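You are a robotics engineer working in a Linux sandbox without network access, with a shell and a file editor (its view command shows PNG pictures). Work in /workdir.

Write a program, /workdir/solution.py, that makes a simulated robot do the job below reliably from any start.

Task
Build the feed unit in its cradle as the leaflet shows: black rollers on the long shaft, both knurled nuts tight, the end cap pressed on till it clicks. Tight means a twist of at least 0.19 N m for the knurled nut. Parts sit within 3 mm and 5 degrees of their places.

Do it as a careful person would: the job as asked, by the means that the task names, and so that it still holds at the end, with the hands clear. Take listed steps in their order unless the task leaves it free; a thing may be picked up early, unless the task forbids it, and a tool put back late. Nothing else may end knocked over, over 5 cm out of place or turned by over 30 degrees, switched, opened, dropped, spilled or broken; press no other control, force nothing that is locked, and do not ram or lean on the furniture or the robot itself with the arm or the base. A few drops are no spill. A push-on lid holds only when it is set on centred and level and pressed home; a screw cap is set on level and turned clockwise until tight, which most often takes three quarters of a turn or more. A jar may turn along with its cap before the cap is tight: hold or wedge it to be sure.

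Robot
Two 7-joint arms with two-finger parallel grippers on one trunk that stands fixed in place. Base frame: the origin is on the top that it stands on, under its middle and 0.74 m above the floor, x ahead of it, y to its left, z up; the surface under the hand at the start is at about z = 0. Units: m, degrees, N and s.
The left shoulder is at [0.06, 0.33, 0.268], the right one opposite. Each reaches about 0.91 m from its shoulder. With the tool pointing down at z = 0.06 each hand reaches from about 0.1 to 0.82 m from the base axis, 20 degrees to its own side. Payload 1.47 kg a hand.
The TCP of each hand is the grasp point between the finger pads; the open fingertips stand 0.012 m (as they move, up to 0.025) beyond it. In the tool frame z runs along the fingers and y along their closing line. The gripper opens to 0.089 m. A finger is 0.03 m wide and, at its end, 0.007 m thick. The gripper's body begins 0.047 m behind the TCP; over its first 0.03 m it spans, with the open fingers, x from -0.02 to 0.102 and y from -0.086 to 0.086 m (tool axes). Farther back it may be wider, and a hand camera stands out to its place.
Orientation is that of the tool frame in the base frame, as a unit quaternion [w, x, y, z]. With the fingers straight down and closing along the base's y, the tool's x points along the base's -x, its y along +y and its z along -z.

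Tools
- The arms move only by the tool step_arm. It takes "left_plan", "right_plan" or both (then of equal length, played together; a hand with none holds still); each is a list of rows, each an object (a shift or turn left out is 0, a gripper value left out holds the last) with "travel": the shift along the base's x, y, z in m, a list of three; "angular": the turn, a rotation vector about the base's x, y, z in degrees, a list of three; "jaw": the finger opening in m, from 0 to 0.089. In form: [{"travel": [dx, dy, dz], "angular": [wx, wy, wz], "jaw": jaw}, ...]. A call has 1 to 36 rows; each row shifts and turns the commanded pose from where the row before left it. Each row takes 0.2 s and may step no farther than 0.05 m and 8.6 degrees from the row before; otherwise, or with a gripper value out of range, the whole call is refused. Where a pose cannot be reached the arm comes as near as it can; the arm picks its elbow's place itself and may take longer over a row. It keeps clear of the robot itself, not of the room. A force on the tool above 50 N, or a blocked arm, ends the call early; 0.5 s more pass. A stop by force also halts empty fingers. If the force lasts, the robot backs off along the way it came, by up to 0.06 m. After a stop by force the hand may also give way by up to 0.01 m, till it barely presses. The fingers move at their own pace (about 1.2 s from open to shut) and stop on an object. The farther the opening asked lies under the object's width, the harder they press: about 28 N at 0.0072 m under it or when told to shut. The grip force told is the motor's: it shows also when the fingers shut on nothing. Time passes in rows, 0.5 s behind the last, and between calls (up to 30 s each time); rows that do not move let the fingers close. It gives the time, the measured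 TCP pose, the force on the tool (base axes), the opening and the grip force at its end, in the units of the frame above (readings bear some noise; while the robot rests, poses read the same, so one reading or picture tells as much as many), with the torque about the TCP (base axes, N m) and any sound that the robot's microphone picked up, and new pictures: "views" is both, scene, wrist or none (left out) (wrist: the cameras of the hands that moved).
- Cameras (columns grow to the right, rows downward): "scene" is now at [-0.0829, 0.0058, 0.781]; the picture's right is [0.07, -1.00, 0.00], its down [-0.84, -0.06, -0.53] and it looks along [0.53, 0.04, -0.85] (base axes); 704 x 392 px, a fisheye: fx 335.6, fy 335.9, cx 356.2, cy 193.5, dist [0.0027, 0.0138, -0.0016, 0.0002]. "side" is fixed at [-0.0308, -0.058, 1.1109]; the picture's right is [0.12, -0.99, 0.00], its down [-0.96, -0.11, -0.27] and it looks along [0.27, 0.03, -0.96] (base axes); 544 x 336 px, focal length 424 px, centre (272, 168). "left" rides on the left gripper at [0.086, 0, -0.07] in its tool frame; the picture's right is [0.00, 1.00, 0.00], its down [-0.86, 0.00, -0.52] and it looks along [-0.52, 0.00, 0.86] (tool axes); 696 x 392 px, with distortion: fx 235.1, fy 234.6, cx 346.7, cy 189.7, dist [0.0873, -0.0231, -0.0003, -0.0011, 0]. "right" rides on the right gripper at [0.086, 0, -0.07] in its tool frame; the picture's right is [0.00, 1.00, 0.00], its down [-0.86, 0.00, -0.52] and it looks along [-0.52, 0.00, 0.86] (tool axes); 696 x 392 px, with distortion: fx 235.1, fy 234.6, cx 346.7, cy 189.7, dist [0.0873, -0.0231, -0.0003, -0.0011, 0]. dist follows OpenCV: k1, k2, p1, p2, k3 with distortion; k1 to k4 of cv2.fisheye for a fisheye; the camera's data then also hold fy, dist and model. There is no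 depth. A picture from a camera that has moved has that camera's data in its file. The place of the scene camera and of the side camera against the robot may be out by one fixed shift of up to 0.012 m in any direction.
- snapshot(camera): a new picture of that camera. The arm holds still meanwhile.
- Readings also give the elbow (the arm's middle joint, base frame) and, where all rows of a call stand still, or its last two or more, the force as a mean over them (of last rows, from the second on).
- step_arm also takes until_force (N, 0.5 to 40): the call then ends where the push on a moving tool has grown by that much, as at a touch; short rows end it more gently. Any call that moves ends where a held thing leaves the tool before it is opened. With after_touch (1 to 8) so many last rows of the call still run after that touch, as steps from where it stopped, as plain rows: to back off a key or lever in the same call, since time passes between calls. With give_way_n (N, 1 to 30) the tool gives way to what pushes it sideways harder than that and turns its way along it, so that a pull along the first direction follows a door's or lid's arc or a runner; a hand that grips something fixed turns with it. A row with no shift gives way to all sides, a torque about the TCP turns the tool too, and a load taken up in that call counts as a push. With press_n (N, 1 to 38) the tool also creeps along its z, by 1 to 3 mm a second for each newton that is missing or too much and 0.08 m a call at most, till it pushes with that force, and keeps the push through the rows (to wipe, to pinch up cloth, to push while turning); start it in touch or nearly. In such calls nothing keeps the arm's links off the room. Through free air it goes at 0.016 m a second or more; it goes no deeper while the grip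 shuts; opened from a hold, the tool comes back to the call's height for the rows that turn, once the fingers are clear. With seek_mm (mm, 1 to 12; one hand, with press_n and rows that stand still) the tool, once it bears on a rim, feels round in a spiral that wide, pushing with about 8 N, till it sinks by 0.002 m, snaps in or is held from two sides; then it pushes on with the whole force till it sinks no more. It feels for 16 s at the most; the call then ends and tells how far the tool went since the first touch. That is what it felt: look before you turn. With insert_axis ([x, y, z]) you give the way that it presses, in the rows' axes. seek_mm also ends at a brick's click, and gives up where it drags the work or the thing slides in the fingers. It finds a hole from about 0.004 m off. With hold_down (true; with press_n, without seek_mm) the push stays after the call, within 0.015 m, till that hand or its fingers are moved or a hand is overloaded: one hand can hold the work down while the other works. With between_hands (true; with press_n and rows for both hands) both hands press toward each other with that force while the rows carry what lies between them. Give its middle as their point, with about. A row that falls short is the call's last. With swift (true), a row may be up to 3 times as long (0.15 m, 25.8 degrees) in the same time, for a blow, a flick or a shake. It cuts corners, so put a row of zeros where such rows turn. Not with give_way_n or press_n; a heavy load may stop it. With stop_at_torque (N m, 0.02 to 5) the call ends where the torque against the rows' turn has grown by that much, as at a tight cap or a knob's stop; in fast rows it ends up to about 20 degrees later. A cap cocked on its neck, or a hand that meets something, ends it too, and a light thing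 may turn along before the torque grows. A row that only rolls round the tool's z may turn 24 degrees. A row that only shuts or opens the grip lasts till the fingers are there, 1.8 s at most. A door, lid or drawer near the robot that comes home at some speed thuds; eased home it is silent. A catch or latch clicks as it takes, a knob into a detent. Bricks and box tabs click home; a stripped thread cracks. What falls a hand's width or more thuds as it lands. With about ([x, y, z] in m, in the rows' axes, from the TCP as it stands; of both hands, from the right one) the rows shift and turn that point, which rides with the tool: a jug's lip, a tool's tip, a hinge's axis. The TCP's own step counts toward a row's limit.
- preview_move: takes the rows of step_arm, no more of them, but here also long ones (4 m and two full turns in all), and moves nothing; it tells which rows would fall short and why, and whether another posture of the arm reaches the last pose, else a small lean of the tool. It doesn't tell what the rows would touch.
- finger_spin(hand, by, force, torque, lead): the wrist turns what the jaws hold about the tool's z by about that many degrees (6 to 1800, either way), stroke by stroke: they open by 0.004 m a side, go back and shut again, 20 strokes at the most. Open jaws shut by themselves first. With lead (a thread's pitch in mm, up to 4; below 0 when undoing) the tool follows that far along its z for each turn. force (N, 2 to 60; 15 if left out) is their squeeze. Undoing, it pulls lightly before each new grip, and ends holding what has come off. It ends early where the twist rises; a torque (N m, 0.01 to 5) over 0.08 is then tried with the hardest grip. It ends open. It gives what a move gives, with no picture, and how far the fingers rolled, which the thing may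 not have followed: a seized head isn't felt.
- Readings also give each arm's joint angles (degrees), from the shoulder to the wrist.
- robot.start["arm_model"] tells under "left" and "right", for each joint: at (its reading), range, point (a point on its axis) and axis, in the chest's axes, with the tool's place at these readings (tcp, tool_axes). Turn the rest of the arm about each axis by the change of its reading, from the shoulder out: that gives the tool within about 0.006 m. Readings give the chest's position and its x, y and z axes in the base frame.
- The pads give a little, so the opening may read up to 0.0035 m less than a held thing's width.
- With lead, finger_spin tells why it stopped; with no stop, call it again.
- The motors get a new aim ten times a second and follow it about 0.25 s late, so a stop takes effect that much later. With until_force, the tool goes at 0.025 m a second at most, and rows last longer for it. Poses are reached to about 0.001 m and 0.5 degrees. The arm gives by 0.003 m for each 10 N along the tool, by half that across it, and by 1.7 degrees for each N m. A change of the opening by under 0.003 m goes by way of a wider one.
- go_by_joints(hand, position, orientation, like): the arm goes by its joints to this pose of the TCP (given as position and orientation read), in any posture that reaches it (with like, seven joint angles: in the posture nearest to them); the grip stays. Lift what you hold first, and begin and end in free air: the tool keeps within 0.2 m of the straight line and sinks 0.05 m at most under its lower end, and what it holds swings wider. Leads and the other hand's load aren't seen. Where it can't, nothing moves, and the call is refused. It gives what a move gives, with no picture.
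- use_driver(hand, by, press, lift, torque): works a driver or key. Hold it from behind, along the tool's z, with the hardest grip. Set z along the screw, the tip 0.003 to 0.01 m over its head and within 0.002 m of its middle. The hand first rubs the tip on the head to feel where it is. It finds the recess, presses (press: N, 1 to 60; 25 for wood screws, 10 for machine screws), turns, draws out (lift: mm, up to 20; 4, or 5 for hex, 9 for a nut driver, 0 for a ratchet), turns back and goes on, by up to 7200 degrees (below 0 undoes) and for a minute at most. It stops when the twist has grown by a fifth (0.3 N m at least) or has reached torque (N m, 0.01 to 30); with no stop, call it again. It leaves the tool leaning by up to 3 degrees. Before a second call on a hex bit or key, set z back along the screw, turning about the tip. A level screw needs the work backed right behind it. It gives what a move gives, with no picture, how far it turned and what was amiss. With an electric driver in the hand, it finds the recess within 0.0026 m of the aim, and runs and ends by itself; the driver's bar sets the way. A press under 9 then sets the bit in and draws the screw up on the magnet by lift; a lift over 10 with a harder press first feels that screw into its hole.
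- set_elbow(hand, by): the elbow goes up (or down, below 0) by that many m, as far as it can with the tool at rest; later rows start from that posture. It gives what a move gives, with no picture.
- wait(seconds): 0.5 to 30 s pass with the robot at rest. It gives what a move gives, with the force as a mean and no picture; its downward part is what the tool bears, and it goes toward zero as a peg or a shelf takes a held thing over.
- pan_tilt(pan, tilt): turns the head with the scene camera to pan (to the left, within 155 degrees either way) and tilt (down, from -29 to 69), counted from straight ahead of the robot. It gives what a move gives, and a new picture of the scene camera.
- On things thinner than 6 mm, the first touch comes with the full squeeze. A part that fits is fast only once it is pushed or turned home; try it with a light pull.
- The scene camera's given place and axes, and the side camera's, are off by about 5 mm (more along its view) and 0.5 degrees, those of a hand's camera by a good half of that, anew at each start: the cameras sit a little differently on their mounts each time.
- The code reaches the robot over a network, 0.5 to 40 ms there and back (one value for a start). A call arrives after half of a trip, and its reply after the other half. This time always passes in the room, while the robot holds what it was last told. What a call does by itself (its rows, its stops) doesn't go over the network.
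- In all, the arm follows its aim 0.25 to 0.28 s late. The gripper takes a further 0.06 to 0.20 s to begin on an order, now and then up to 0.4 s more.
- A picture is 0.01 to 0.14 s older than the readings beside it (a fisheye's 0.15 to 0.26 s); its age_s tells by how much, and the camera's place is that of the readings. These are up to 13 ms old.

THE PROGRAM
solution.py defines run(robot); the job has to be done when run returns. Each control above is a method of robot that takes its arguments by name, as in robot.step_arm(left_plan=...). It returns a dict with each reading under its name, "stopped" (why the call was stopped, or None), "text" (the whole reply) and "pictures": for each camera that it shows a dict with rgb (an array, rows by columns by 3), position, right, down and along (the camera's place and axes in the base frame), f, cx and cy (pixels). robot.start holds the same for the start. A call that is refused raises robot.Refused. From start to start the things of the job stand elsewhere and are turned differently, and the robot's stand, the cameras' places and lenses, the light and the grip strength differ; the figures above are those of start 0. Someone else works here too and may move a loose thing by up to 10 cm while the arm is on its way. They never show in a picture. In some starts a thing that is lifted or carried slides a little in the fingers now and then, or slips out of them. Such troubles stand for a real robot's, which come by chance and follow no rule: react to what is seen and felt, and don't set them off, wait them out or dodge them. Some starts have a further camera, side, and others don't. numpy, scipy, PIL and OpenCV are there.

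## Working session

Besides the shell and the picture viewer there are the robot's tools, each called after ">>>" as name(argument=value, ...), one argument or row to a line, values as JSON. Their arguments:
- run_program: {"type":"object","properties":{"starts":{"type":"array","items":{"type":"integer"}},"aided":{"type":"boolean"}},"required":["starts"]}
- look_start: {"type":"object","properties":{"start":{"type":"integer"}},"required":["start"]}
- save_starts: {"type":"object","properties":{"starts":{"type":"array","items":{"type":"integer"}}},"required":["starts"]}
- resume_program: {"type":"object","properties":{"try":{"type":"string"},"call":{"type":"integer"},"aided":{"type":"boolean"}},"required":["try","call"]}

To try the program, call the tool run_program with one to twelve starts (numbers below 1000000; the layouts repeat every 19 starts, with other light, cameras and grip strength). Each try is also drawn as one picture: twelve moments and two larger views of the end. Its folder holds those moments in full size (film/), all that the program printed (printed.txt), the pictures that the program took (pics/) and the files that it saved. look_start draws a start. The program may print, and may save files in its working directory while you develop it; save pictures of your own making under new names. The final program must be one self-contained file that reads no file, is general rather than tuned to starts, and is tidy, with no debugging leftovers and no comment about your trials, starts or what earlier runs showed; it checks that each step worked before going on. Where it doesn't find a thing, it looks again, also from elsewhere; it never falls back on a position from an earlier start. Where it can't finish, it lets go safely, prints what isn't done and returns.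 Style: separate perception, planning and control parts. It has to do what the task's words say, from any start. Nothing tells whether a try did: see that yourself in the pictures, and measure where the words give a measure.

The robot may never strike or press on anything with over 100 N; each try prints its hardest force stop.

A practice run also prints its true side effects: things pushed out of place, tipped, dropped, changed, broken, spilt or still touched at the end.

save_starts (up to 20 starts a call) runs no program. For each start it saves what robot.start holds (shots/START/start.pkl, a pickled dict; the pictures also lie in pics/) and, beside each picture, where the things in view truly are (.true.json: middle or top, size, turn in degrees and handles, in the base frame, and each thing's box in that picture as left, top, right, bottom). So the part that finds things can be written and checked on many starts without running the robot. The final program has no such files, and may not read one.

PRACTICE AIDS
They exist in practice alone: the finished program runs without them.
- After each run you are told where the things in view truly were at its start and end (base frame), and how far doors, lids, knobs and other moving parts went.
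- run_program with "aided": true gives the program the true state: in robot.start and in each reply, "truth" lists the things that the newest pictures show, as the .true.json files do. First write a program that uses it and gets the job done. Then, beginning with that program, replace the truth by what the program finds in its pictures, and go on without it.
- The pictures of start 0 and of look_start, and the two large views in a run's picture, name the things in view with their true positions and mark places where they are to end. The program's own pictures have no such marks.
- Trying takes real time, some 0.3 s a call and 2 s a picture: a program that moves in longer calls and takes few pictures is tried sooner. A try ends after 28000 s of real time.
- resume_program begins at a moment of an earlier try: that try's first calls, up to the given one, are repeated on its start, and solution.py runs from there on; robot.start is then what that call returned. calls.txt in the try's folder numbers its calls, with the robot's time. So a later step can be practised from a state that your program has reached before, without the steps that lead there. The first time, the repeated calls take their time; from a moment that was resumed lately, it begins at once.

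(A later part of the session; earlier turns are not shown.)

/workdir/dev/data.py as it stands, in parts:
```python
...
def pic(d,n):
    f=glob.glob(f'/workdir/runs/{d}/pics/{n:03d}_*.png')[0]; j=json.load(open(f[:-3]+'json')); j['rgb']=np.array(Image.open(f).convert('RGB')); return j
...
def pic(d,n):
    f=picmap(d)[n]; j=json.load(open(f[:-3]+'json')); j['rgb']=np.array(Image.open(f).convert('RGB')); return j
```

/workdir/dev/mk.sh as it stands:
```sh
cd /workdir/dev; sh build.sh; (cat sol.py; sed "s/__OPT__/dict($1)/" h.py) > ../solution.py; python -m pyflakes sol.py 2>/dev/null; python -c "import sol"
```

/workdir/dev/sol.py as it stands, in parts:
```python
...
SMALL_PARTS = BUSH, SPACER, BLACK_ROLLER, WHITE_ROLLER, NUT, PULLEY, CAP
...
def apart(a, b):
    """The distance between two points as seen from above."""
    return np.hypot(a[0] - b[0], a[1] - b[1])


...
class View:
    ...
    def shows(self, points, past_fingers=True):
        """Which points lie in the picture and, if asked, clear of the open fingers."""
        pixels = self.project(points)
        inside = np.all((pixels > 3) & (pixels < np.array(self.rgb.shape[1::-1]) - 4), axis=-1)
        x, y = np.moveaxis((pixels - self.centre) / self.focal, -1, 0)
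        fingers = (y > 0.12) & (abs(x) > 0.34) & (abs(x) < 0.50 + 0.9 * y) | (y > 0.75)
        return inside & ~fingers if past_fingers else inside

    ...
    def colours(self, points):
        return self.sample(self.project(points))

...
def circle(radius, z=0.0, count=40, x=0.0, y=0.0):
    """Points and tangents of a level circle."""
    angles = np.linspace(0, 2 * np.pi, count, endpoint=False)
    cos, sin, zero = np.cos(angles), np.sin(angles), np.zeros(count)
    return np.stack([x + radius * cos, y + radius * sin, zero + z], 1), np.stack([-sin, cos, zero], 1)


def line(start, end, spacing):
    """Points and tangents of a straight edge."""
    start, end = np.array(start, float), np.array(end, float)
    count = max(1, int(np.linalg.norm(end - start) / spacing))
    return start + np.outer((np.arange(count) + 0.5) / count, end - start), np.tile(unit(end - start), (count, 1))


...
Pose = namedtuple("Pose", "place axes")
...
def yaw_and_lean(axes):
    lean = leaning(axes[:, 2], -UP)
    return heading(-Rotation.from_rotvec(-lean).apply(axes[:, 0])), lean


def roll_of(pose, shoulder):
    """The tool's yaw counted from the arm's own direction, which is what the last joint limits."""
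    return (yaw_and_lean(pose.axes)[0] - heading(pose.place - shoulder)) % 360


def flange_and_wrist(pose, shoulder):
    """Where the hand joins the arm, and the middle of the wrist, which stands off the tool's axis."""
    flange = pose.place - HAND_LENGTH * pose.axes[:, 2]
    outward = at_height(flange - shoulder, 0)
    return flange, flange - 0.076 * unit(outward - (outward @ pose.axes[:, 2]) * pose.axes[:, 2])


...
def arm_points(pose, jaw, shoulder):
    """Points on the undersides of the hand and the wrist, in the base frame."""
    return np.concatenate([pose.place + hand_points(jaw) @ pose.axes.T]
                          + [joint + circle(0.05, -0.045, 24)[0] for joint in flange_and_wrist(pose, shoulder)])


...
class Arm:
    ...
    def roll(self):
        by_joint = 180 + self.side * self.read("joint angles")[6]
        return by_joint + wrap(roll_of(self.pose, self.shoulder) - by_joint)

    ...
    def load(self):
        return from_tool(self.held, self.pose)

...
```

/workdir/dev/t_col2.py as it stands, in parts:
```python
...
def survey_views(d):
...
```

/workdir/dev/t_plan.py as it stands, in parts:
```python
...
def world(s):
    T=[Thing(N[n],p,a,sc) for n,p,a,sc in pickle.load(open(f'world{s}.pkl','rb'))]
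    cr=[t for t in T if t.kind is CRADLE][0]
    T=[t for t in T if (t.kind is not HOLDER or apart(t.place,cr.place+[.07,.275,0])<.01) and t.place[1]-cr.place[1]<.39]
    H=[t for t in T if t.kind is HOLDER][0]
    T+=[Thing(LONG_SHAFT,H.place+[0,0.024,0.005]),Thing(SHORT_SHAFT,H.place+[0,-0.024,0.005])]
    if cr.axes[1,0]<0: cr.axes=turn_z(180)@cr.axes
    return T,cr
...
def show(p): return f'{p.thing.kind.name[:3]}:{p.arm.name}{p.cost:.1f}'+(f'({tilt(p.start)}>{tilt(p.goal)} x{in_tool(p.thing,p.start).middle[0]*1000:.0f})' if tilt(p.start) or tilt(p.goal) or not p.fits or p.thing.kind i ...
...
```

```bash
cd /workdir/dev; cat > /tmp/a.py <<'E'
import sys; sys.path.insert(0,'/workdir/dev')
from t_col2 import *
from t_plan import world
import cv2
tiles=[]
for d in ('021_start38','021_start41'):
    T,cr=world(int(d.split('start')[1])%19)
    print([ (t.place-cr.place) for t in T if t.kind is None])
    j=json.load(open(f'/workdir/runs/{d}/pics/000_scene.json'))
    V=survey_views(d)
    xs=np.arange(0.55,-0.45,-0.002); ys=np.arange(0.8,-0.8,-0.002)
    P=(np.stack(np.meshgrid(ys,xs),-1)[...,::-1]+cr.place[:2]); P=np.dstack([P,0*P[...,0]]).astype(np.float32)
    best=np.full(P.shape[:2],9.); im=np.zeros(P.shape,np.float32)
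    for v in V:
        r=np.linalg.norm(P[...,:2]-v.eye[:2],axis=-1)/v.eye[2]+10*~v.shows(P); m=r<best; best[m]=r[m]; im[m]=v.colours(P)[m]
    im=np.clip(im,0,255).astype(np.uint8).copy()
    for x in np.arange(-.4,.56,.1): cv2.line(im,(0,int((.55-x)/.002)),(800,int((.55-x)/.002)),(255,255,0),1); cv2.putText(im,'%.1f'%x,(2,int((.55-x)/.002)),0,.4,(255,0,0))
    for y in np.arange(-.7,.8,.1): cv2.line(im,(int((.8-y)/.002),0),(int((.8-y)/.002),500),(255,255,0),1); cv2.putText(im,'%.1f'%y,(int((.8-y)/.002),495),0,.4,(255,0,0))
    if d.endswith('38'):
      for s in range(19):
        T2,c2=world(s)
        for t in T2:
            if t.kind in SMALL_PARTS: p=t.place-c2.place; cv2.circle(im,(int((.8-p[1])/.002),int((.55-p[0])/.002)),2,(0,255,0),-1)
    tiles.append(cv2.resize(im,None,fx=1.4,fy=1.4))
import data; data.show(tiles,1)
E
python /tmp/a.py
```

```text
[array([0.22, 0.03, 0.  ])]
[array([ 0.23, -0.01,  0.  ])]
```

View /workdir/pics/m.png

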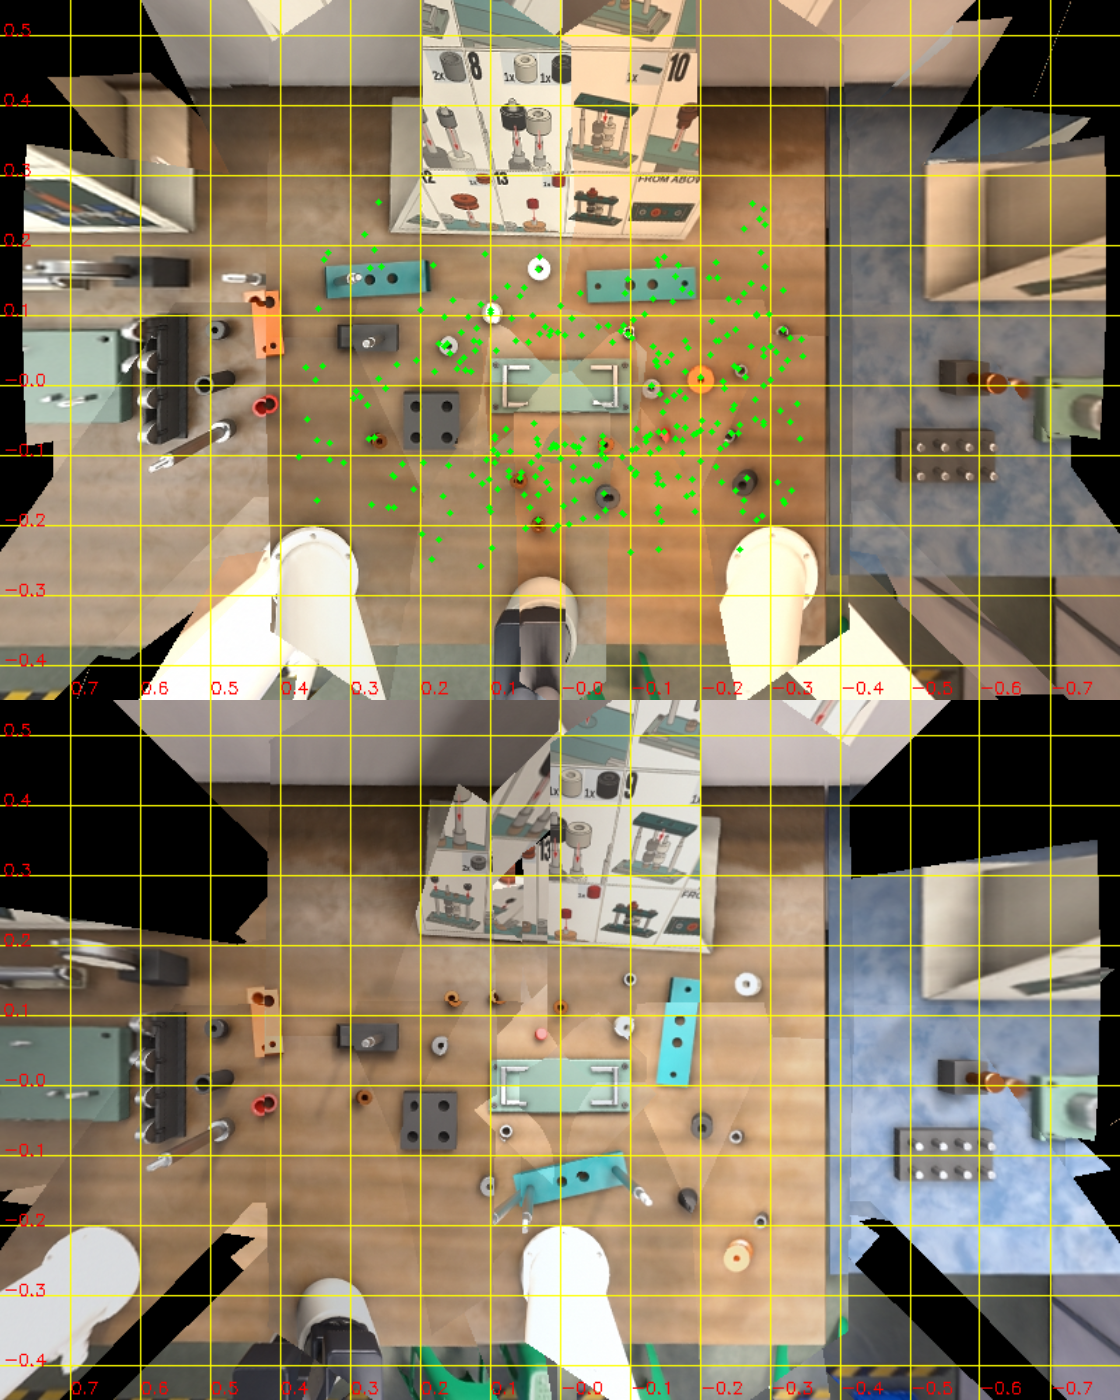

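```bash
cd /workdir/dev; cat > /tmp/a.py <<'E'
import sys; sys.path.insert(0,'/workdir/dev')
from sol import *
from data import *
np.set_printoptions(precision=3)
for d,ns in (('021_start38',(325,328,329,581,585,586,587)),('021_start55',(146,147,148))):
    J=pickle.load(open(f'/workdir/runs/{d}/joints.pkl','rb'))
    for j in J:
        if j[0] in ns:
            p=Pose(np.array(j[3]),Rotation.from_quat(np.roll(j[4],-1)).as_matrix())
            P=arm_points(p,0.089,np.array([.06,-.33,.268])); i=np.argsort(-P[:,0])[0]
            print(d,j[0],p.place,'yaw %.0f'%yaw_and_lean(p.axes)[0],np.degrees(yaw_and_lean(p.axes)[1]).round(),P[i]-[.322,-.025,0])
tiles=[pic('021_start38',n)['rgb'] for n in (327,331,580,584)]
show(tiles,2)
E
python /tmp/a.py
```

```text
021_start38 325 [ 0.614 -0.409  0.085] yaw 52 [ 0. -0.  0.] [ 0.365 -0.429  0.118]
021_start38 328 [ 0.602 -0.412  0.174] yaw 171 [ 0. -0.  0.] [ 0.389 -0.39   0.237]
021_start38 329 [ 0.608 -0.417  0.082] yaw -68 [-0. -1.  0.] [ 0.37  -0.369  0.116]
021_start38 581 [ 0.611 -0.414  0.168] yaw 171 [-1. -4.  0.] [ 0.393 -0.391  0.237]
021_start38 585 [ 0.632 -0.408  0.211] yaw 101 [-0. -2.  0.] [ 0.395 -0.376  0.247]
021_start38 586 [ 0.656 -0.414  0.159] yaw 172 [ -1. -10.   0.] [ 0.431 -0.388  0.239]
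021_start38 587 [ 0.635 -0.438  0.209] yaw -110 [-2. -4.  0.] [ 0.395 -0.432  0.249]
021_start55 146 [ 0.622 -0.407  0.182] yaw 51 [-1.  0.  0.] [ 0.374 -0.427  0.215]
021_start55 147 [ 0.627 -0.407  0.161] yaw 172 [-1. -9.  0.] [ 0.403 -0.382  0.239]
021_start55 148 [ 0.622 -0.413  0.198] yaw -68 [-1. -1.  0.] [ 0.382 -0.364  0.232]
```

View /workdir/pics/m.png

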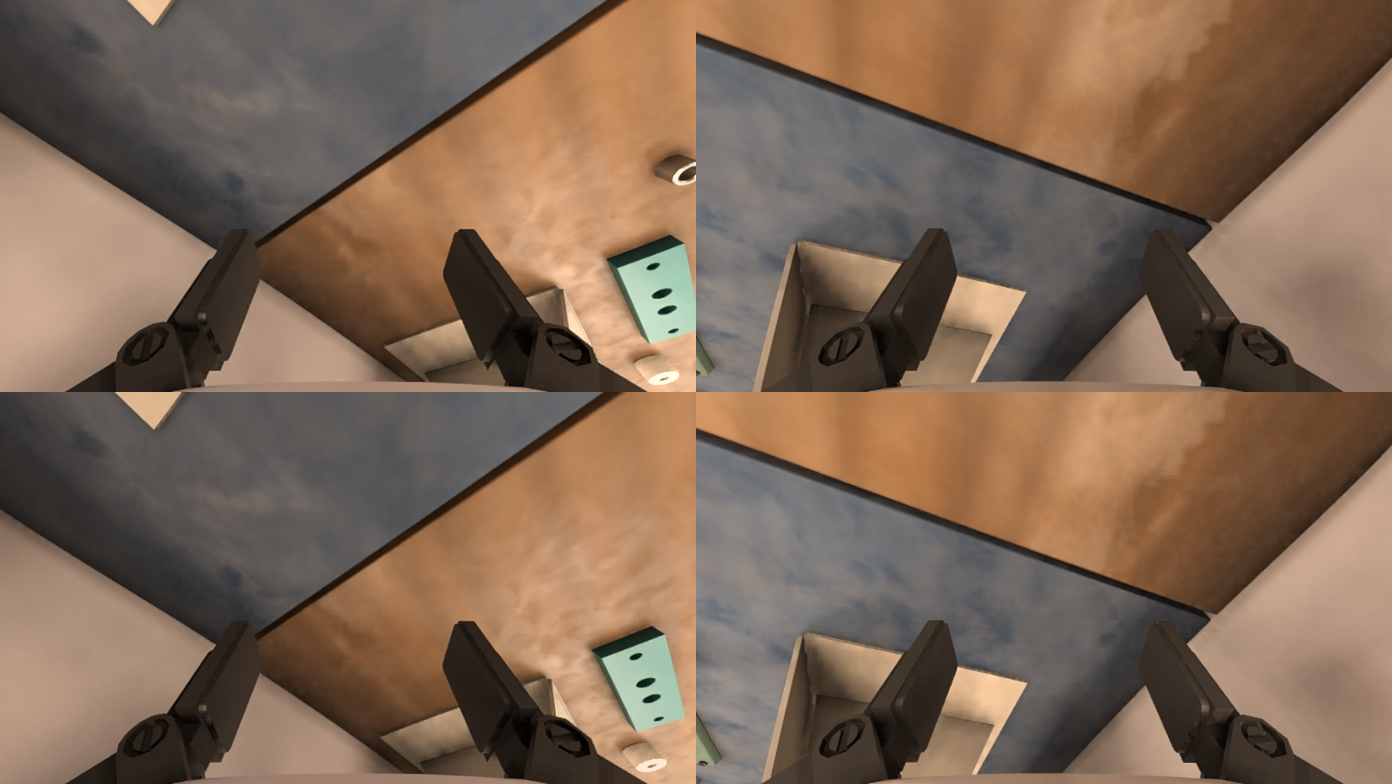

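```bash
cd /workdir; grep -n "" runs/021_start44/trace.txt | sed -n '/# 88 /,/# 102 /p' | cut -c1-420 | head -40; echo ....; sed -n '/# 5[0-9] TAKE/,/^72 /p' runs/021_start46/trace.txt | cut -c1-420; sed -n '/# 15[0-9] TAKE/,/^168 /p' runs/021_start46/trace.txt | cut -c1-420;  tail -5 runs/021_start44/calls.txt | cut -c1-600
```

```text
....
# 59 TAKE 0 white roller right aside cost 1.2 [ 156.3 -289.1    0. ] lean 0 tilt 32 32 roll 177 177 t 95.6
60 118.9 step l 29  [ 90.3 677.9 351.1] [0.1, -0.3, 0.3] 0.0889   
61 123.0 step r 17  [ 182.9 -281.   150. ] [0.7, -0.6, 0.9] 0.0384   
62 127.3 step r 2 {'until_force': 6} [ 172.5 -284.2   60.7] [0.3, 0.2, 0.2] 0.0384   
64 snapshot {'camera': 'right'}
# 64 SEEN take white roller [0.4 0.9 0. ] 0.51 true [0.7 0.1 0.  0. ]
65 129.2 step r 1  [ 174.2 -281.5   59. ] [-0.8, -1.1, 0.3] 0.0384   
66 131.0 step r 1 {'until_force': 6} [ 159.4 -287.2   31.4] [0.2, -0.3, -0.2] 0.0384   
67 132.4 step r 1  [ 159.3 -287.3   31.6] [0.1, 0.6, 0.7] 0.0296   
68 133.2 step r 22  [ 159.3 -286.8   44.9] [-0.2, 0.0, 0.3] 0.0296   
# REACH [71.4, -34.4, -60.7, 171.2, -29.6, 66.7, 26.0] [0.0562, -0.4799, 0.5244] .7, 171.2, -29.6, 66.7, 26.0] right_elbow: [0.0562, -0.4799, 0.5244] right hand out of reach, approached as far as the arm can: row 1 (row 1: the arm would meet the robot's body; short by 0.011 m and 0.0 degrees) right joints allow a turn about the tool's z of: [0.0, -10.0] chest position: [0.0, 0.0001, 0.268] chest axes: [[1.0,
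# 68 TROUBLE the right hand did not get to [ 0.3 -0.2  0. ] (out of reach)
69 134.0 step r 10  [ 159.4 -286.8   44.9] [-0.2, -0.1, 0.3] 0.0296   
# REACH [71.4, -34.4, -60.7, 171.2, -29.6, 66.7, 26.0] [0.0566, -0.4809, 0.5254] .7, 171.2, -29.6, 66.7, 26.0] right_elbow: [0.0566, -0.4809, 0.5254] right hand out of reach, approached as far as the arm can: row 1 (row 1: the arm would meet the robot's body; short by 0.024 m and 0.0 degrees) right joints allow a turn about the tool's z of: [0.0, -10.0] chest position: [0.0, 0.0001, 0.268] chest axes: [[1.0,
# 69 TROUBLE the right hand did not get to [ 0.2 -0.3  0. ] (out of reach)
70 135.2 step r 1  [ 159.4 -286.8   44.9] [0.2, -0.5, -0.4] 0.0379   
# 70 SEARCH ['white roller']
71 139.8 step r 20  [ 455.3 -322.8  251.1] [0.8, -0.3, 0.3] 0.0887   
73 snapshot {'camera': 'right'}
74 142.4 step r 5  [ 323.  -322.7  247.5] [-0.1, -0.4, 0.5] 0.0887   
76 snapshot {'camera': 'right'}
77 146.7 step r 13  [ 324.3 -221.2  251.4] [0.6, -0.3, -0.4] 0.0887   
79 snapshot {'camera': 'right'}
80 150.9 step r 13  [254.1 -73.  250.2] [0.5, 0.2, -0.1] 0.0887   
82 snapshot {'camera': 'right'}
83 154.2 step r 8  [ 454.8 -120.7  251.5] [0.9, -0.6, -0.3] 0.0887   
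85 snapshot {'camera': 'right'}
86 160.8 step r 24  [  90.4 -677.6  348.5] [0.4, -0.5, -0.1] 0.0887   
87 165.8 step l 18  [452.8 279.5 253.4] [0.3, -0.7, -0.3] 0.0889   
89 snapshot {'camera': 'left'}
90 169.2 step l 5  [328.4 276.2 247.6] [0.4, -0.2, 0.1] 0.0889   
92 snapshot {'camera': 'left'}
93 173.4 step l 13  [322.8 178.5 248.8] [-0.4, 0.0, 0.7] 0.0889   
95 snapshot {'camera': 'left'}
96 177.7 step l 13  [254.5  27.4 250.2] [0.0, 0.6, 0.2] 0.0889   
98 snapshot {'camera': 'left'}
99 181.5 step l 7  [452.1  79.7 250.9] [0.5, 0.8, 0.0] 0.0889   
101 snapshot {'camera': 'left'}
102 194.7 step l 13  [ 168.3 -176.8   87.7] [0.2, 0.4, 1.4] 0.0889   
104 snapshot {'camera': 'left'}
105 198.1 step l 8  [ 230.4 -210.6   80.5] [-0.3, 0.1, 0.2] 0.0889   
107 snapshot {'camera': 'left'}
108 203.6 step l 19  [ 258.4 -243.4  151.8] [-0.2, -0.4, 0.0] 0.0889   
110 snapshot {'camera': 'left'}
# 110 EXAM white roller [ 155.3 -287.3   10. ] 0.61 -> [ 155.9 -286.3   10.1] lean 178 score 0.45 true [ 0.1 -0.7 -0.1  0. ]
# 110 TAKE 0 spacer sleeve right aside cost 1.5 [ 137.8 -164.2    0. ] lean 0 tilt 15 15 roll 195 197 t 204.6
111 215.7 step l 36  [165.8 546.6 336.2] [-0.3, 0.0, -0.3] 0.0889   
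112 217.6 step l 7  [ 91.  678.4 350. ] [-0.5, -0.1, 0.7] 0.0889   
113 223.3 step r 25  [ 137.2 -169.5  149.2] [-0.6, -0.5, -0.5] 0.0243   
114 227.8 step r 3 {'until_force': 6} [ 137.8 -169.6   52.4] [-0.2, 0.0, 0.6] 0.0243   
116 snapshot {'camera': 'right'}
# 116 SEEN take spacer sleeve [-0.7  0.2  0. ] 0.53 true [0.2 0.2 0.  0. ]
117 229.7 step r 1  [ 136.8 -166.5   51.4] [0.6, -0.1, 1.1] 0.0243   
118 231.1 step r 1 {'until_force': 6} [ 136.2 -165.6   30.6] [0.6, -0.5, 0.0] 0.0243   
119 231.8 step r 1  [ 136.4 -167.    30.3] [0.7, -0.1, -0.4] 0.0243   
120 233.0 step r 1  [ 136.2 -165.9   30.5] [-0.1, 0.1, -0.1] 0.0169   
121 236.0 step r 12  [ 299.9 -227.    57.7] [-0.3, -0.6, -0.2] 0.0169   
122 237.3 step r 1 {'until_force': 6} [ 300.2 -226.8   39.5] [0.7, -0.8, -0.3] 0.0169   
123 240.0 step r 10 {'until_force': 2.8} [ 300.6 -226.5   30.3] [-0.3, -0.4, 0.2] 0.0169 the force on the tool changed by as much as was asked; the c  
124 240.9 step r 1  [ 300.6 -226.5   30.2] [0.3, 0.2, -0.1] 0.025   
# 124 TAKE 0 spacer sleeve right aside cost 1.3 [ 230.3 -254.1    0. ] lean 0 tilt 15 15 roll 196 195 t 240.9
125 243.3 step r 8  [ 227.5 -256.1  151.4] [-0.1, 0.2, 0.5] 0.025   
126 247.9 step r 3 {'until_force': 6} [ 227.1 -256.6   51.3] [0.2, -1.1, 0.6] 0.025   
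128 snapshot {'camera': 'right'}
# 128 SEEN take spacer sleeve [-0.9  0.   0. ] 0.54 true [0.7 0.1 0.  0. ]
129 250.4 step r 1 {'until_force': 6} [ 228.  -256.5   29.9] [0.2, 0.2, -0.2] 0.025   
130 251.2 step r 1  [ 228.  -256.    29.4] [-0.1, -0.2, 0.7] 0.025   
131 251.9 step r 1  [ 227.7 -254.8   29.3] [-0.3, 0.5, 0.9] 0.025   
132 252.7 step r 1  [ 227.7 -255.6   31. ] [0.9, -0.5, -0.1] 0.025   
133 253.8 step r 1  [ 227.8 -255.6   31. ] [-0.1, -0.5, -0.1] 0.0167   
134 256.0 step r 8  [ 320.3 -306.3   56.4] [0.5, 0.0, -0.2] 0.0167   
135 257.3 step r 1 {'until_force': 6} [ 319.8 -305.1   39.7] [-0.5, 0.3, 0.2] 0.0167   
136 259.9 step r 10 {'until_force': 2.8} [ 318.6 -307.1   30.7] [0.0, -1.1, 0.3] 0.0167 the force on the tool changed by as much as was asked; the c  
137 261.4 step r 1  [ 318.7 -307.    30.7] [-0.5, -0.2, 0.3] 0.025   
# 137 TAKE 0 flanged bush left aside cost 1.3 [238.2 303.3   0. ] lean 0 tilt 15 15 roll 139 132 t 261.4
138 266.3 step r 19  [  89.9 -676.6  349.6] [0.2, -0.2, 0.8] 0.0885   
139 270.9 step l 20  [241.9 297.7 150.3] [0.2, -0.6, -0.9] 0.028   
140 275.1 step l 2 {'until_force': 6} [242.  302.   57.4] [0.1, 0.2, 0.1] 0.028   
142 snapshot {'camera': 'left'}
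# 142 SEEN take flanged bush [-0.7 -0.1  0. ] 0.54 true [-0.2 -0.3 -0.   0. ]
143 277.0 step l 1  [240.9 299.7  57.5] [1.0, 0.1, -0.7] 0.028   
144 278.6 step l 1 {'until_force': 6} [239.5 299.1  31.9] [-0.3, -0.3, -1.0] 0.028   
145 279.4 step l 1  [240.7 299.4  30.1] [-0.5, -0.3, 0.0] 0.028   
146 280.6 step l 1  [240.7 299.5  30.1] [0.2, 0.4, 1.0] 0.0201   
147 284.4 step l 16  [382.1 132.3  92.7] [0.4, -0.2, 0.1] 0.0201   
148 287.1 step l 2 {'until_force': 6} [382.5 130.5  39.7] [-0.1, -0.3, 0.0] 0.0201   
149 289.9 step l 10 {'until_force': 2.8} [381.8 129.6  30.2] [0.4, -0.7, -0.2] 0.0201 the force on the tool changed by as much as was asked; the c  
150 291.0 step l 1  [381.8 129.6  30.2] [0.9, -0.7, -1.1] 0.0278   
# 150 TAKE 0 white roller right aside cost 1.4 [ 155.9 -286.3    0. ] lean 0 tilt 32 32 roll 205 208 t 291.0
151 297.6 step l 28  [ 90.  679.3 349.9] [-0.7, 0.3, 0.1] 0.0885   
152 302.2 step r 20  [ 172.8 -265.9  147.8] [0.1, 0.4, 0.8] 0.0379   
153 306.2 step r 2 {'until_force': 6} [ 167.6 -273.    62.8] [-0.3, 0.3, -0.1] 0.0379   
155 snapshot {'camera': 'right'}
# 155 SEEN take white roller [-0.3 -0.   0. ] 0.54 true [ 0.1 -0.7  0.   0. ]
156 308.1 step r 1  [ 167.8 -272.9   60.6] [0.5, 0.4, 0.0] 0.0379   
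157 310.0 step r 1 {'until_force': 6} [ 157.8 -285.1   31.3] [-0.2, 0.2, -0.2] 0.0379   
158 310.8 step r 1  [ 157.4 -283.6   31.4] [0.8, 0.2, -0.2] 0.0384   
159 311.5 step r 1  [ 156.5 -284.1   31.2] [-0.9, 0.0, 1.0] 0.0384   
160 312.3 step r 1  [ 156.6 -284.1   31.2] [0.0, -1.1, -0.3] 0.0384   
161 313.0 step r 1  [ 156.6 -284.1   31.2] [-0.2, 0.3, -0.5] 0.0384   
162 313.8 step r 1  [ 158.  -284.9   31.3] [0.1, -0.4, 0.5] 0.0384   
163 314.6 step r 1  [ 157.7 -283.8   30.3] [0.2, -0.6, -0.5] 0.038   
164 315.7 step r 1  [ 157.7 -283.6   31.1] [-0.3, -0.5, 0.5] 0.0297   
165 316.5 step r 25  [ 157.7 -283.9   38.3] [-0.1, -0.7, -0.5] 0.0297   
# REACH [56.0, -21.1, -21.7, 173.6, -16.7, 59.2, 0.5] [0.0423, -0.391, 0.5599] 21.7, 173.6, -16.7, 59.2, 0.5] right_elbow: [0.0423, -0.391, 0.5599] right hand out of reach, approached as far as the arm can: row 1 (row 1: the arm would meet the robot's body; short by 0.019 m and 0.0 degrees) right joints allow a turn about the tool's z of: [30.0, 0.0] chest position: [0.0, 0.0001, 0.268] chest axes: [[1.0, 
# 165 TROUBLE the right hand did not get to [ 0.4 -0.3  0. ] (out of reach)
166 317.3 step r 10  [ 157.6 -283.9   38.3] [-1.0, 0.8, 0.2] 0.0297   
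# REACH [56.0, -21.1, -21.7, 173.6, -16.7, 59.2, 0.5] [0.0416, -0.3916, 0.5586] 1.7, 173.6, -16.7, 59.2, 0.5] right_elbow: [0.0416, -0.3916, 0.5586] right hand out of reach, approached as far as the arm can: row 1 (row 1: the arm would meet the robot's body; short by 0.025 m and 0.0 degrees) right joints allow a turn about the tool's z of: [30.0, 0.0] chest position: [0.0, 0.0001, 0.268] chest axes: [[1.0, 
# 166 TROUBLE the right hand did not get to [ 0.2 -0.3  0. ] (out of reach)
167 318.8 step r 1  [ 157.6 -284.    38.2] [-0.2, 0.1, -0.1] 0.0379   
# 167 SEARCH ['white roller']
168 319.5 step r 23  [ 157.6 -283.9   39.2] [-0.2, -0.2, 0.2] 0.0379   
# REACH [56.0, -21.4, -21.6, 173.6, -16.7, 59.5, 0.5] [0.0424, -0.3937, 0.5594] 1.6, 173.6, -16.7, 59.5, 0.5] right_elbow: [0.0424, -0.3937, 0.5594] right hand out of reach, approached as far as the arm can: row 1 (row 1: the arm would meet the robot's body; short by 0.042 m and 0.0 degrees) right joints allow a turn about the tool's z of: [30.0, 0.0] chest position: [0.0, 0.0001, 0.268] chest axes: [[1.0, 
# 168 TROUBLE the right hand did not get to [ 0.5 -0.3  0.2] (out of reach)
169 320.3 step r 23  [ 157.6 -283.9   39.2] [0.0, 0.7, -0.2] 0.0379   
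# REACH [56.0, -21.4, -21.6, 173.6, -16.7, 59.5, 0.5] [0.0424, -0.3937, 0.5594] 1.6, 173.6, -16.7, 59.5, 0.5] right_elbow: [0.0424, -0.3937, 0.5594] right hand out of reach, approached as far as the arm can: row 1 (row 1: the arm would meet the robot's body; short by 0.042 m and 0.0 degrees) right joints allow a turn about the tool's z of: [30.0, 0.0] chest position: [0.0, 0.0001, 0.268] chest axes: [[1.0, 
# 169 TROUBLE the right hand did not get to [ 0.3 -0.3  0.2] (out of reach)
170 321.1 step r 13  [ 157.6 -283.9   39.2] [0.4, -0.4, 0.3] 0.0379   
# REACH [56.0, -21.4, -21.6, 173.6, -16.7, 59.5, 0.5] [0.0424, -0.3937, 0.5594] 1.6, 173.6, -16.7, 59.5, 0.5] right_elbow: [0.0424, -0.3937, 0.5594] right hand out of reach, approached as far as the arm can: row 1 (row 1: the arm would meet the robot's body; short by 0.044 m and 0.0 degrees) right joints allow a turn about the tool's z of: [30.0, 0.0] chest position: [0.0, 0.0001, 0.268] chest axes: [[1.0, 
# 170 TROUBLE the right hand did not get to [ 0.3 -0.2  0.2] (out of reach)
171 321.8 step r 12  [ 157.6 -283.9   39.2] [-0.6, 0.1, -0.5] 0.0379   
# REACH [56.0, -21.4, -21.6, 173.6, -16.7, 59.5, 0.5] [0.0424, -0.3937, 0.5594] 1.6, 173.6, -16.7, 59.5, 0.5] right_elbow: [0.0424, -0.3937, 0.5594] right hand out of reach, approached as far as the arm can: row 1 (row 1: the arm would meet the robot's body; short by 0.043 m and 0.0 degrees) right joints allow a turn about the tool's z of: [30.0, 0.0] chest position: [0.0, 0.0001, 0.268] chest axes: [[1.0, 
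# 171 TROUBLE the right hand did not get to [ 0.3 -0.1  0.2] (out of reach)
172 322.6 step r 13  [ 157.6 -283.9   39.2] [-0.5, -0.7, -0.6] 0.0379   
# REACH [56.0, -21.4, -21.6, 173.6, -16.7, 59.5, 0.5] [0.0424, -0.3937, 0.5594] 1.6, 173.6, -16.7, 59.5, 0.5] right_elbow: [0.0424, -0.3937, 0.5594] right hand out of reach, approached as far as the arm can: row 1 (row 1: the arm would meet the robot's body; short by 0.043 m and 0.0 degrees) right joints allow a turn about the tool's z of: [30.0, 0.0] chest position: [0.0, 0.0001, 0.268] chest axes: [[1.0, 
# 172 TROUBLE the right hand did not get to [ 0.5 -0.1  0.2] (out of reach)
173 323.4 step r 24  [ 157.6 -283.9   39.2] [0.1, 0.7, 0.8] 0.0379   
# REACH [56.0, -21.4, -21.6, 173.6, -16.7, 59.5, 0.5] [0.0424, -0.3937, 0.5594] 1.6, 173.6, -16.7, 59.5, 0.5] right_elbow: [0.0424, -0.3937, 0.5594] right hand out of reach, approached as far as the arm can: row 1 (row 1: the arm would meet the robot's body; short by 0.044 m and 0.0 degrees) right joints allow a turn about the tool's z of: [30.0, 0.0] chest position: [0.0, 0.0001, 0.268] chest axes: [[1.0, 
# 173 TROUBLE the right hand did not get to [ 0.1 -0.7  0.3] (out of reach)
174 324.1 step r 7  [ 157.6 -283.9   39.2] [-0.4, 0.1, 0.2] 0.0379   
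# REACH [56.0, -21.4, -21.6, 173.6, -16.7, 59.5, 0.5] [0.0424, -0.3937, 0.5594] 1.6, 173.6, -16.7, 59.5, 0.5] right_elbow: [0.0424, -0.3937, 0.5594] right hand out of reach, approached as far as the arm can: row 1 (row 1: the arm would meet the robot's body; short by 0.043 m and 0.0 degrees) right joints allow a turn about the tool's z of: [30.0, 0.0] chest position: [0.0, 0.0001, 0.268] chest axes: [[1.0, 
# 174 TROUBLE the right hand cannot rise
175 324.9 step r 24  [ 157.6 -283.9   39.2] [0.2, -0.9, 0.2] 0.0379   
# REACH [56.0, -21.4, -21.6, 173.6, -16.7, 59.5, 0.5] [0.0424, -0.3937, 0.5594] 1.6, 173.6, -16.7, 59.5, 0.5] right_elbow: [0.0424, -0.3937, 0.5594] right hand out of reach, approached as far as the arm can: row 1 (row 1: the arm would meet the robot's body; short by 0.046 m and 0.0 degrees) right joints allow a turn about the tool's z of: [30.0, 0.0] chest position: [0.0, 0.0001, 0.268] chest axes: [[1.0, 
# 175 TROUBLE the right hand did not get to [ 0.1 -0.7  0.3] (out of reach)
176 325.7 step r 7  [ 157.6 -283.9   39.2] [-0.2, -0.3, 0.1] 0.0379   
# REACH [56.0, -21.4, -21.6, 173.6, -16.7, 59.5, 0.5] [0.0424, -0.3937, 0.5594] 1.6, 173.6, -16.7, 59.5, 0.5] right_elbow: [0.0424, -0.3937, 0.5594] right hand out of reach, approached as far as the arm can: row 1 (row 1: the arm would meet the robot's body; short by 0.045 m and 0.0 degrees) right joints allow a turn about the tool's z of: [30.0, 0.0] chest position: [0.0, 0.0001, 0.268] chest axes: [[1.0, 
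# 176 TROUBLE the right hand cannot rise
177 326.5 step r 24  [ 157.6 -283.9   39.2] [0.1, -0.5, -0.1] 0.0379   
# REACH [56.0, -21.4, -21.6, 173.6, -16.7, 59.5, 0.5] [0.0424, -0.3937, 0.5594] 1.6, 173.6, -16.7, 59.5, 0.5] right_elbow: [0.0424, -0.3937, 0.5594] right hand out of reach, approached as far as the arm can: row 1 (row 1: the arm would meet the robot's body; short by 0.045 m and 0.0 degrees) right joints allow a turn about the tool's z of: [30.0, 0.0] chest position: [0.0, 0.0001, 0.268] chest axes: [[1.0, 
# 177 TROUBLE the right hand did not get to [ 0.1 -0.7  0.3] (out of reach)
178 327.2 step r 7  [ 157.6 -283.9   39.2] [0.1, 0.3, -0.6] 0.0379   
# REACH [56.0, -21.4, -21.6, 173.6, -16.7, 59.5, 0.5] [0.0424, -0.3937, 0.5594] 1.6, 173.6, -16.7, 59.5, 0.5] right_elbow: [0.0424, -0.3937, 0.5594] right hand out of reach, approached as far as the arm can: row 1 (row 1: the arm would meet the robot's body; short by 0.045 m and 0.0 degrees) right joints allow a turn about the tool's z of: [30.0, 0.0] chest position: [0.0, 0.0001, 0.268] chest axes: [[1.0, 
# 178 TROUBLE the right hand cannot rise
179 328.0 step r 24  [ 157.6 -283.9   39.2] [0.6, 0.3, 0.3] 0.0379   
# REACH [56.0, -21.4, -21.6, 173.6, -16.7, 59.5, 0.5] [0.0424, -0.3937, 0.5594] 1.6, 173.6, -16.7, 59.5, 0.5] right_elbow: [0.0424, -0.3937, 0.5594] right hand out of reach, approached as far as the arm can: row 1 (row 1: the arm would meet the robot's body; short by 0.044 m and 0.0 degrees) right joints allow a turn about the tool's z of: [30.0, 0.0] chest position: [0.0, 0.0001, 0.268] chest axes: [[1.0, 
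# 179 TROUBLE the right hand did not get to [ 0.1 -0.7  0.3] (out of reach)
180 328.8 step r 7  [ 157.6 -283.9   39.2] [0.2, -0.3, -0.7] 0.0379   
# REACH [56.0, -21.4, -21.6, 173.6, -16.7, 59.5, 0.5] [0.0424, -0.3937, 0.5594] 1.6, 173.6, -16.7, 59.5, 0.5] right_elbow: [0.0424, -0.3937, 0.5594] right hand out of reach, approached as far as the arm can: row 1 (row 1: the arm would meet the robot's body; short by 0.043 m and 0.0 degrees) right joints allow a turn about the tool's z of: [30.0, 0.0] chest position: [0.0, 0.0001, 0.268] chest axes: [[1.0, 
# 180 TROUBLE the right hand cannot rise
181 329.5 step r 24  [ 157.6 -283.9   39.2] [0.0, -0.4, 0.7] 0.0379   
# REACH [56.0, -21.4, -21.6, 173.6, -16.7, 59.5, 0.5] [0.0424, -0.3937, 0.5594] 1.6, 173.6, -16.7, 59.5, 0.5] right_elbow: [0.0424, -0.3937, 0.5594] right hand out of reach, approached as far as the arm can: row 1 (row 1: the arm would meet the robot's body; short by 0.045 m and 0.0 degrees) right joints allow a turn about the tool's z of: [30.0, 0.0] chest position: [0.0, 0.0001, 0.268] chest axes: [[1.0, 
# 181 TROUBLE the right hand did not get to [ 0.1 -0.7  0.3] (out of reach)
182 330.3 step r 7  [ 157.6 -283.9   39.2] [0.0, 0.4, 0.4] 0.0379   
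# REACH [56.0, -21.4, -21.6, 173.6, -16.7, 59.5, 0.5] [0.0424, -0.3937, 0.5594] 1.6, 173.6, -16.7, 59.5, 0.5] right_elbow: [0.0424, -0.3937, 0.5594] right hand out of reach, approached as far as the arm can: row 1 (row 1: the arm would meet the robot's body; short by 0.045 m and 0.0 degrees) right joints allow a turn about the tool's z of: [30.0, 0.0] chest position: [0.0, 0.0001, 0.268] chest axes: [[1.0, 
# 182 TROUBLE the right hand cannot rise
# 182 CRASH Traceback (most recent call last):
  File "solution.py", line 1824, in run
    try: _run(P)
         ~~~~^^^
  File "solution.py", line 1726, in run
    builder.build()
    ~~~~~~~~~~~~~^^
  File "solution.py", line 1770, in g
    r=f(*a,**k)
  File "solution.py", line 1523, in build
    self.do(step)
    ~~~~~~~^^^^^^
  File "solution.py", line 1770, in g
    r=f(*a,**k)
  File "solution.py", line 1534, in do
    self.scout.search()
    ~~~~~~~~~~~~~~~~~^^
  File "solution.py", line 1770, in g
    r=f(*a,**k)
  File "solution.py", line 1480, in search
    views = self.look_again(offsets) if bench.lacking else []
            ~~~~~~~~~~~~~~~^^^^^^^^^
  File "solution.py", line 1472, in look_again
    for part in self.bench.update(views):
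                ~~~~~~~~~~~~~~~~~^^^^^^^
  File "solution.py", line 765, in update
    holders = [(shafts_in(holder, views), holder) for holder in find_slabs(views, HOLDER, middle, self.SPREAD)]
                                                                ~~~~~~~~~~^^^^^^^^^^^^^^^^^^^^^^^^^^^^^^^^^^^^
  File "solution.py", line 511, in find_slabs
    edges = EdgeMap(views, kind.height, 2.5 * MM, middle, np.add(half, kind.radius))
  File "solution.py", line 432, in __init__
    self.spectrum = np.fft.fft2(total / np.maximum(seen, 1))
                    ~~~~~~~~~~~^^^^^^^^^^^^^^^^^^^^^^^^^^^^^
    return _raw_fftnd(a, s, axes, fft, norm, out=out)
    s, axes = _cook_nd_args(a, s, axes)
              ~~~~~~~~~~~~~^^^^^^^^^^^^
    s = take(a.shape, axes)
    return _wrapfunc(a, 'take', indices, axis=axis, out=out, mode=mode)
    return _wrapit(obj, method, *args, **kwds)
    result = getattr(arr, method)(*args, **kwds)
IndexError: cannot do a non-empty take from an empty axes.

# 182 END 0 330.3
# 150 TAKE 0 white roller right aside cost 1.4 [ 155.9 -286.3    0. ] lean 0 tilt 32 32 roll 205 208 t 291.0
151 297.6 step l 28  [ 90.  679.3 349.9] [-0.7, 0.3, 0.1] 0.0885   
152 302.2 step r 20  [ 172.8 -265.9  147.8] [0.1, 0.4, 0.8] 0.0379   
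153 306.2 step r 2 {'until_force': 6} [ 167.6 -273.    62.8] [-0.3, 0.3, -0.1] 0.0379   
155 snapshot {'camera': 'right'}
# 155 SEEN take white roller [-0.3 -0.   0. ] 0.54 true [ 0.1 -0.7  0.   0. ]
156 308.1 step r 1  [ 167.8 -272.9   60.6] [0.5, 0.4, 0.0] 0.0379   
157 310.0 step r 1 {'until_force': 6} [ 157.8 -285.1   31.3] [-0.2, 0.2, -0.2] 0.0379   
158 310.8 step r 1  [ 157.4 -283.6   31.4] [0.8, 0.2, -0.2] 0.0384   
159 311.5 step r 1  [ 156.5 -284.1   31.2] [-0.9, 0.0, 1.0] 0.0384   
160 312.3 step r 1  [ 156.6 -284.1   31.2] [0.0, -1.1, -0.3] 0.0384   
161 313.0 step r 1  [ 156.6 -284.1   31.2] [-0.2, 0.3, -0.5] 0.0384   
162 313.8 step r 1  [ 158.  -284.9   31.3] [0.1, -0.4, 0.5] 0.0384   
163 314.6 step r 1  [ 157.7 -283.8   30.3] [0.2, -0.6, -0.5] 0.038   
164 315.7 step r 1  [ 157.7 -283.6   31.1] [-0.3, -0.5, 0.5] 0.0297   
165 316.5 step r 25  [ 157.7 -283.9   38.3] [-0.1, -0.7, -0.5] 0.0297   
# REACH [56.0, -21.1, -21.7, 173.6, -16.7, 59.2, 0.5] [0.0423, -0.391, 0.5599] 21.7, 173.6, -16.7, 59.2, 0.5] right_elbow: [0.0423, -0.391, 0.5599] right hand out of reach, approached as far as the arm can: row 1 (row 1: the arm would meet the robot's body; short by 0.019 m and 0.0 degrees) right joints allow a turn about the tool's z of: [30.0, 0.0] chest position: [0.0, 0.0001, 0.268] chest axes: [[1.0, 
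# 165 TROUBLE the right hand did not get to [ 0.4 -0.3  0. ] (out of reach)
166 317.3 step r 10  [ 157.6 -283.9   38.3] [-1.0, 0.8, 0.2] 0.0297   
# REACH [56.0, -21.1, -21.7, 173.6, -16.7, 59.2, 0.5] [0.0416, -0.3916, 0.5586] 1.7, 173.6, -16.7, 59.2, 0.5] right_elbow: [0.0416, -0.3916, 0.5586] right hand out of reach, approached as far as the arm can: row 1 (row 1: the arm would meet the robot's body; short by 0.025 m and 0.0 degrees) right joints allow a turn about the tool's z of: [30.0, 0.0] chest position: [0.0, 0.0001, 0.268] chest axes: [[1.0, 
# 166 TROUBLE the right hand did not get to [ 0.2 -0.3  0. ] (out of reach)
167 318.8 step r 1  [ 157.6 -284.    38.2] [-0.2, 0.1, -0.1] 0.0379   
# 167 SEARCH ['white roller']
168 319.5 step r 23  [ 157.6 -283.9   39.2] [-0.2, -0.2, 0.2] 0.0379   
112 193.7 s step_arm
113 194.4 s step_arm
114 195.2 s step_arm
115 195.9 s step_arm
116 196.6 s step_arm
```

```bash
cd /workdir/dev; cat > t_wr.py <<'E'
import sys
from sol import *
from data import *
np.set_printoptions(precision=0)
rows=[]; tw=[]
for f in sorted(glob.glob(f'/workdir/runs/{sys.argv[1]}_start*/joints.pkl')):
    last=None
    for n,h,q,p,o,e,*_ in pickle.load(open(f,'rb')):
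        sh=np.array([.06,.33 if h=='left' else -.33,.268]); P=Pose(np.array(p),Rotation.from_quat(np.roll(o,-1)).as_matrix())
        w=flange_and_wrist(P,sh)[1]; tw.append((max(abs(q[2]),abs(q[4])),q[5],f[23:26],n,q))
        if last is None or np.linalg.norm(last-p)>.012: rows.append((apart(w,sh),w[2],np.degrees(np.arcsin(-P.axes[2,0])),roll_of(P,sh),f[23:26],n,h[0],np.array(q)))
        last=np.array(p)
rows.sort(key=lambda r:r[0])
for r in rows[:34]: print('%.3f z%.3f tilt %.0f roll %.0f %s %d %s'%r[:7],r[7])
a=np.array([t[0] for t in tw]); print(np.histogram(a,[0,20,40,60,80,90,100,120,180]))
E
python t_wr.py 021
```

```text
0.153 z0.397 tilt -0 roll 164 56/ 75 r [-14. -48. -10. 168.  -9.  60.  24.]
0.153 z0.290 tilt 15 roll 180 41/ 113 r [ 11. -29.  39. 176.  26.  46. -18.]
0.154 z0.406 tilt 8 roll 175 56/ 130 r [ 18. -49. -13. 167.  -9.  70.  13.]
0.154 z0.287 tilt -20 roll 325 47/ 82 r [  47.  -26.  -28.  177.   -6.   45. -152.]
0.154 z0.295 tilt -0 roll 150 55/ 98 r [117. -44. -64. 172. -58.  47.  68.]
0.154 z0.313 tilt -10 roll 29 51/ 77 r [ 30. -32.  -7. 176. -11.  45. 163.]
0.154 z0.315 tilt 15 roll 179 39/ 95 l [ 12. -32.  -3. 176.  -2.  51.   1.]
0.154 z0.307 tilt 8 roll 193 38/ 107 r [ -7. -34.  34. 175.  24.  44. -28.]
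0.155 z0.312 tilt 23 roll 149 41/ 138 r [-57. -32.  -5. 176.   6.  58.  15.]
0.155 z0.288 tilt 15 roll 180 39/ 99 l [ 12. -24.  -3. 177.  -2.  43.   1.]
0.155 z0.274 tilt 0 roll 163 56/ 80 r [-14. -19. -13. 177. -11.  22.  24.]
0.156 z0.410 tilt 15 roll 182 52/ 61 r [ 92. -62. -41. 164. -29.  87.  30.]
0.156 z0.316 tilt -20 roll 326 47/ 78 r [  44.  -35.  -26.  175.   -8.   56. -150.]
0.156 z0.149 tilt -89 roll 203 42/ 271 l [ 166.  -42. -105.  171. -158.  111.  144.]
0.156 z0.406 tilt -20 roll 326 47/ 77 r [  43.  -50.  -20.  167.   -5.   80. -146.]
0.156 z0.305 tilt 8 roll 176 56/ 131 r [ 16. -30. -17. 176. -12.  42.  12.]
0.156 z0.404 tilt -10 roll 28 51/ 76 r [ 31. -48.  -5. 167.  -8.  70. 162.]
0.156 z0.105 tilt -90 roll 203 42/ 274 l [ 175.  -56. -124.  168. -175.  121.  139.]
0.156 z0.381 tilt 20 roll 145 38/ 344 r [ 64. -70.  53. 165.  44.  98. -19.]
0.156 z0.409 tilt 15 roll 179 39/ 94 l [ 12. -48.  -2. 166.  -2.  77.   1.]
0.156 z0.405 tilt 8 roll 176 51/ 117 r [ 90. -57. -36. 165. -28.  76.  30.]
0.156 z0.382 tilt 20 roll 215 38/ 351 r [-116.  -67.  -51.  166.  -42.   95.   17.]
0.156 z0.285 tilt 8 roll 176 56/ 135 r [ 17. -23. -18. 176. -12.  35.  12.]
0.156 z0.312 tilt 15 roll 180 41/ 109 r [ 12. -36.  37. 174.  26.  54. -18.]
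0.156 z0.308 tilt 15 roll 224 40/ 61 l [  7. -31. -15. 176.   1.  46.  34.]
0.156 z0.405 tilt 15 roll 157 42/ 82 r [ 79. -60. -41. 165. -25.  82.  46.]
0.157 z0.274 tilt 0 roll 76 47/ 778 r [-60. -19.  -8. 177.  -7.  22. 108.]
0.157 z0.332 tilt 20 roll 154 41/ 99 r [-53. -36.  -9. 174.   1.  61.  18.]
0.157 z0.287 tilt -20 roll 328 44/ 81 r [  38.  -37.  -61.  175.  -33.   52. -135.]
0.157 z0.284 tilt 8 roll 177 51/ 122 r [ 93. -31. -54. 174. -40.  41.  29.]
0.157 z0.304 tilt 24 roll 226 47/ 94 r [ -7. -29.  -4. 175. -16.  56. -18.]
0.157 z0.405 tilt 15 roll 228 39/ 73 l [ 28. -57.  36. 164.  34.  85.   7.]
0.157 z0.468 tilt 15 roll 192 38/ 350 r [-88. -63. -35. 157. -16.  95.  10.]
0.157 z0.305 tilt 8 roll 178 51/ 118 r [ 91. -38. -51. 174. -39.  50.  29.]
(array([1402, 1297,  791,  478,  159,  143,   78,   41]), array([  0,  20,  40,  60,  80,  90, 100, 120, 180]))
```

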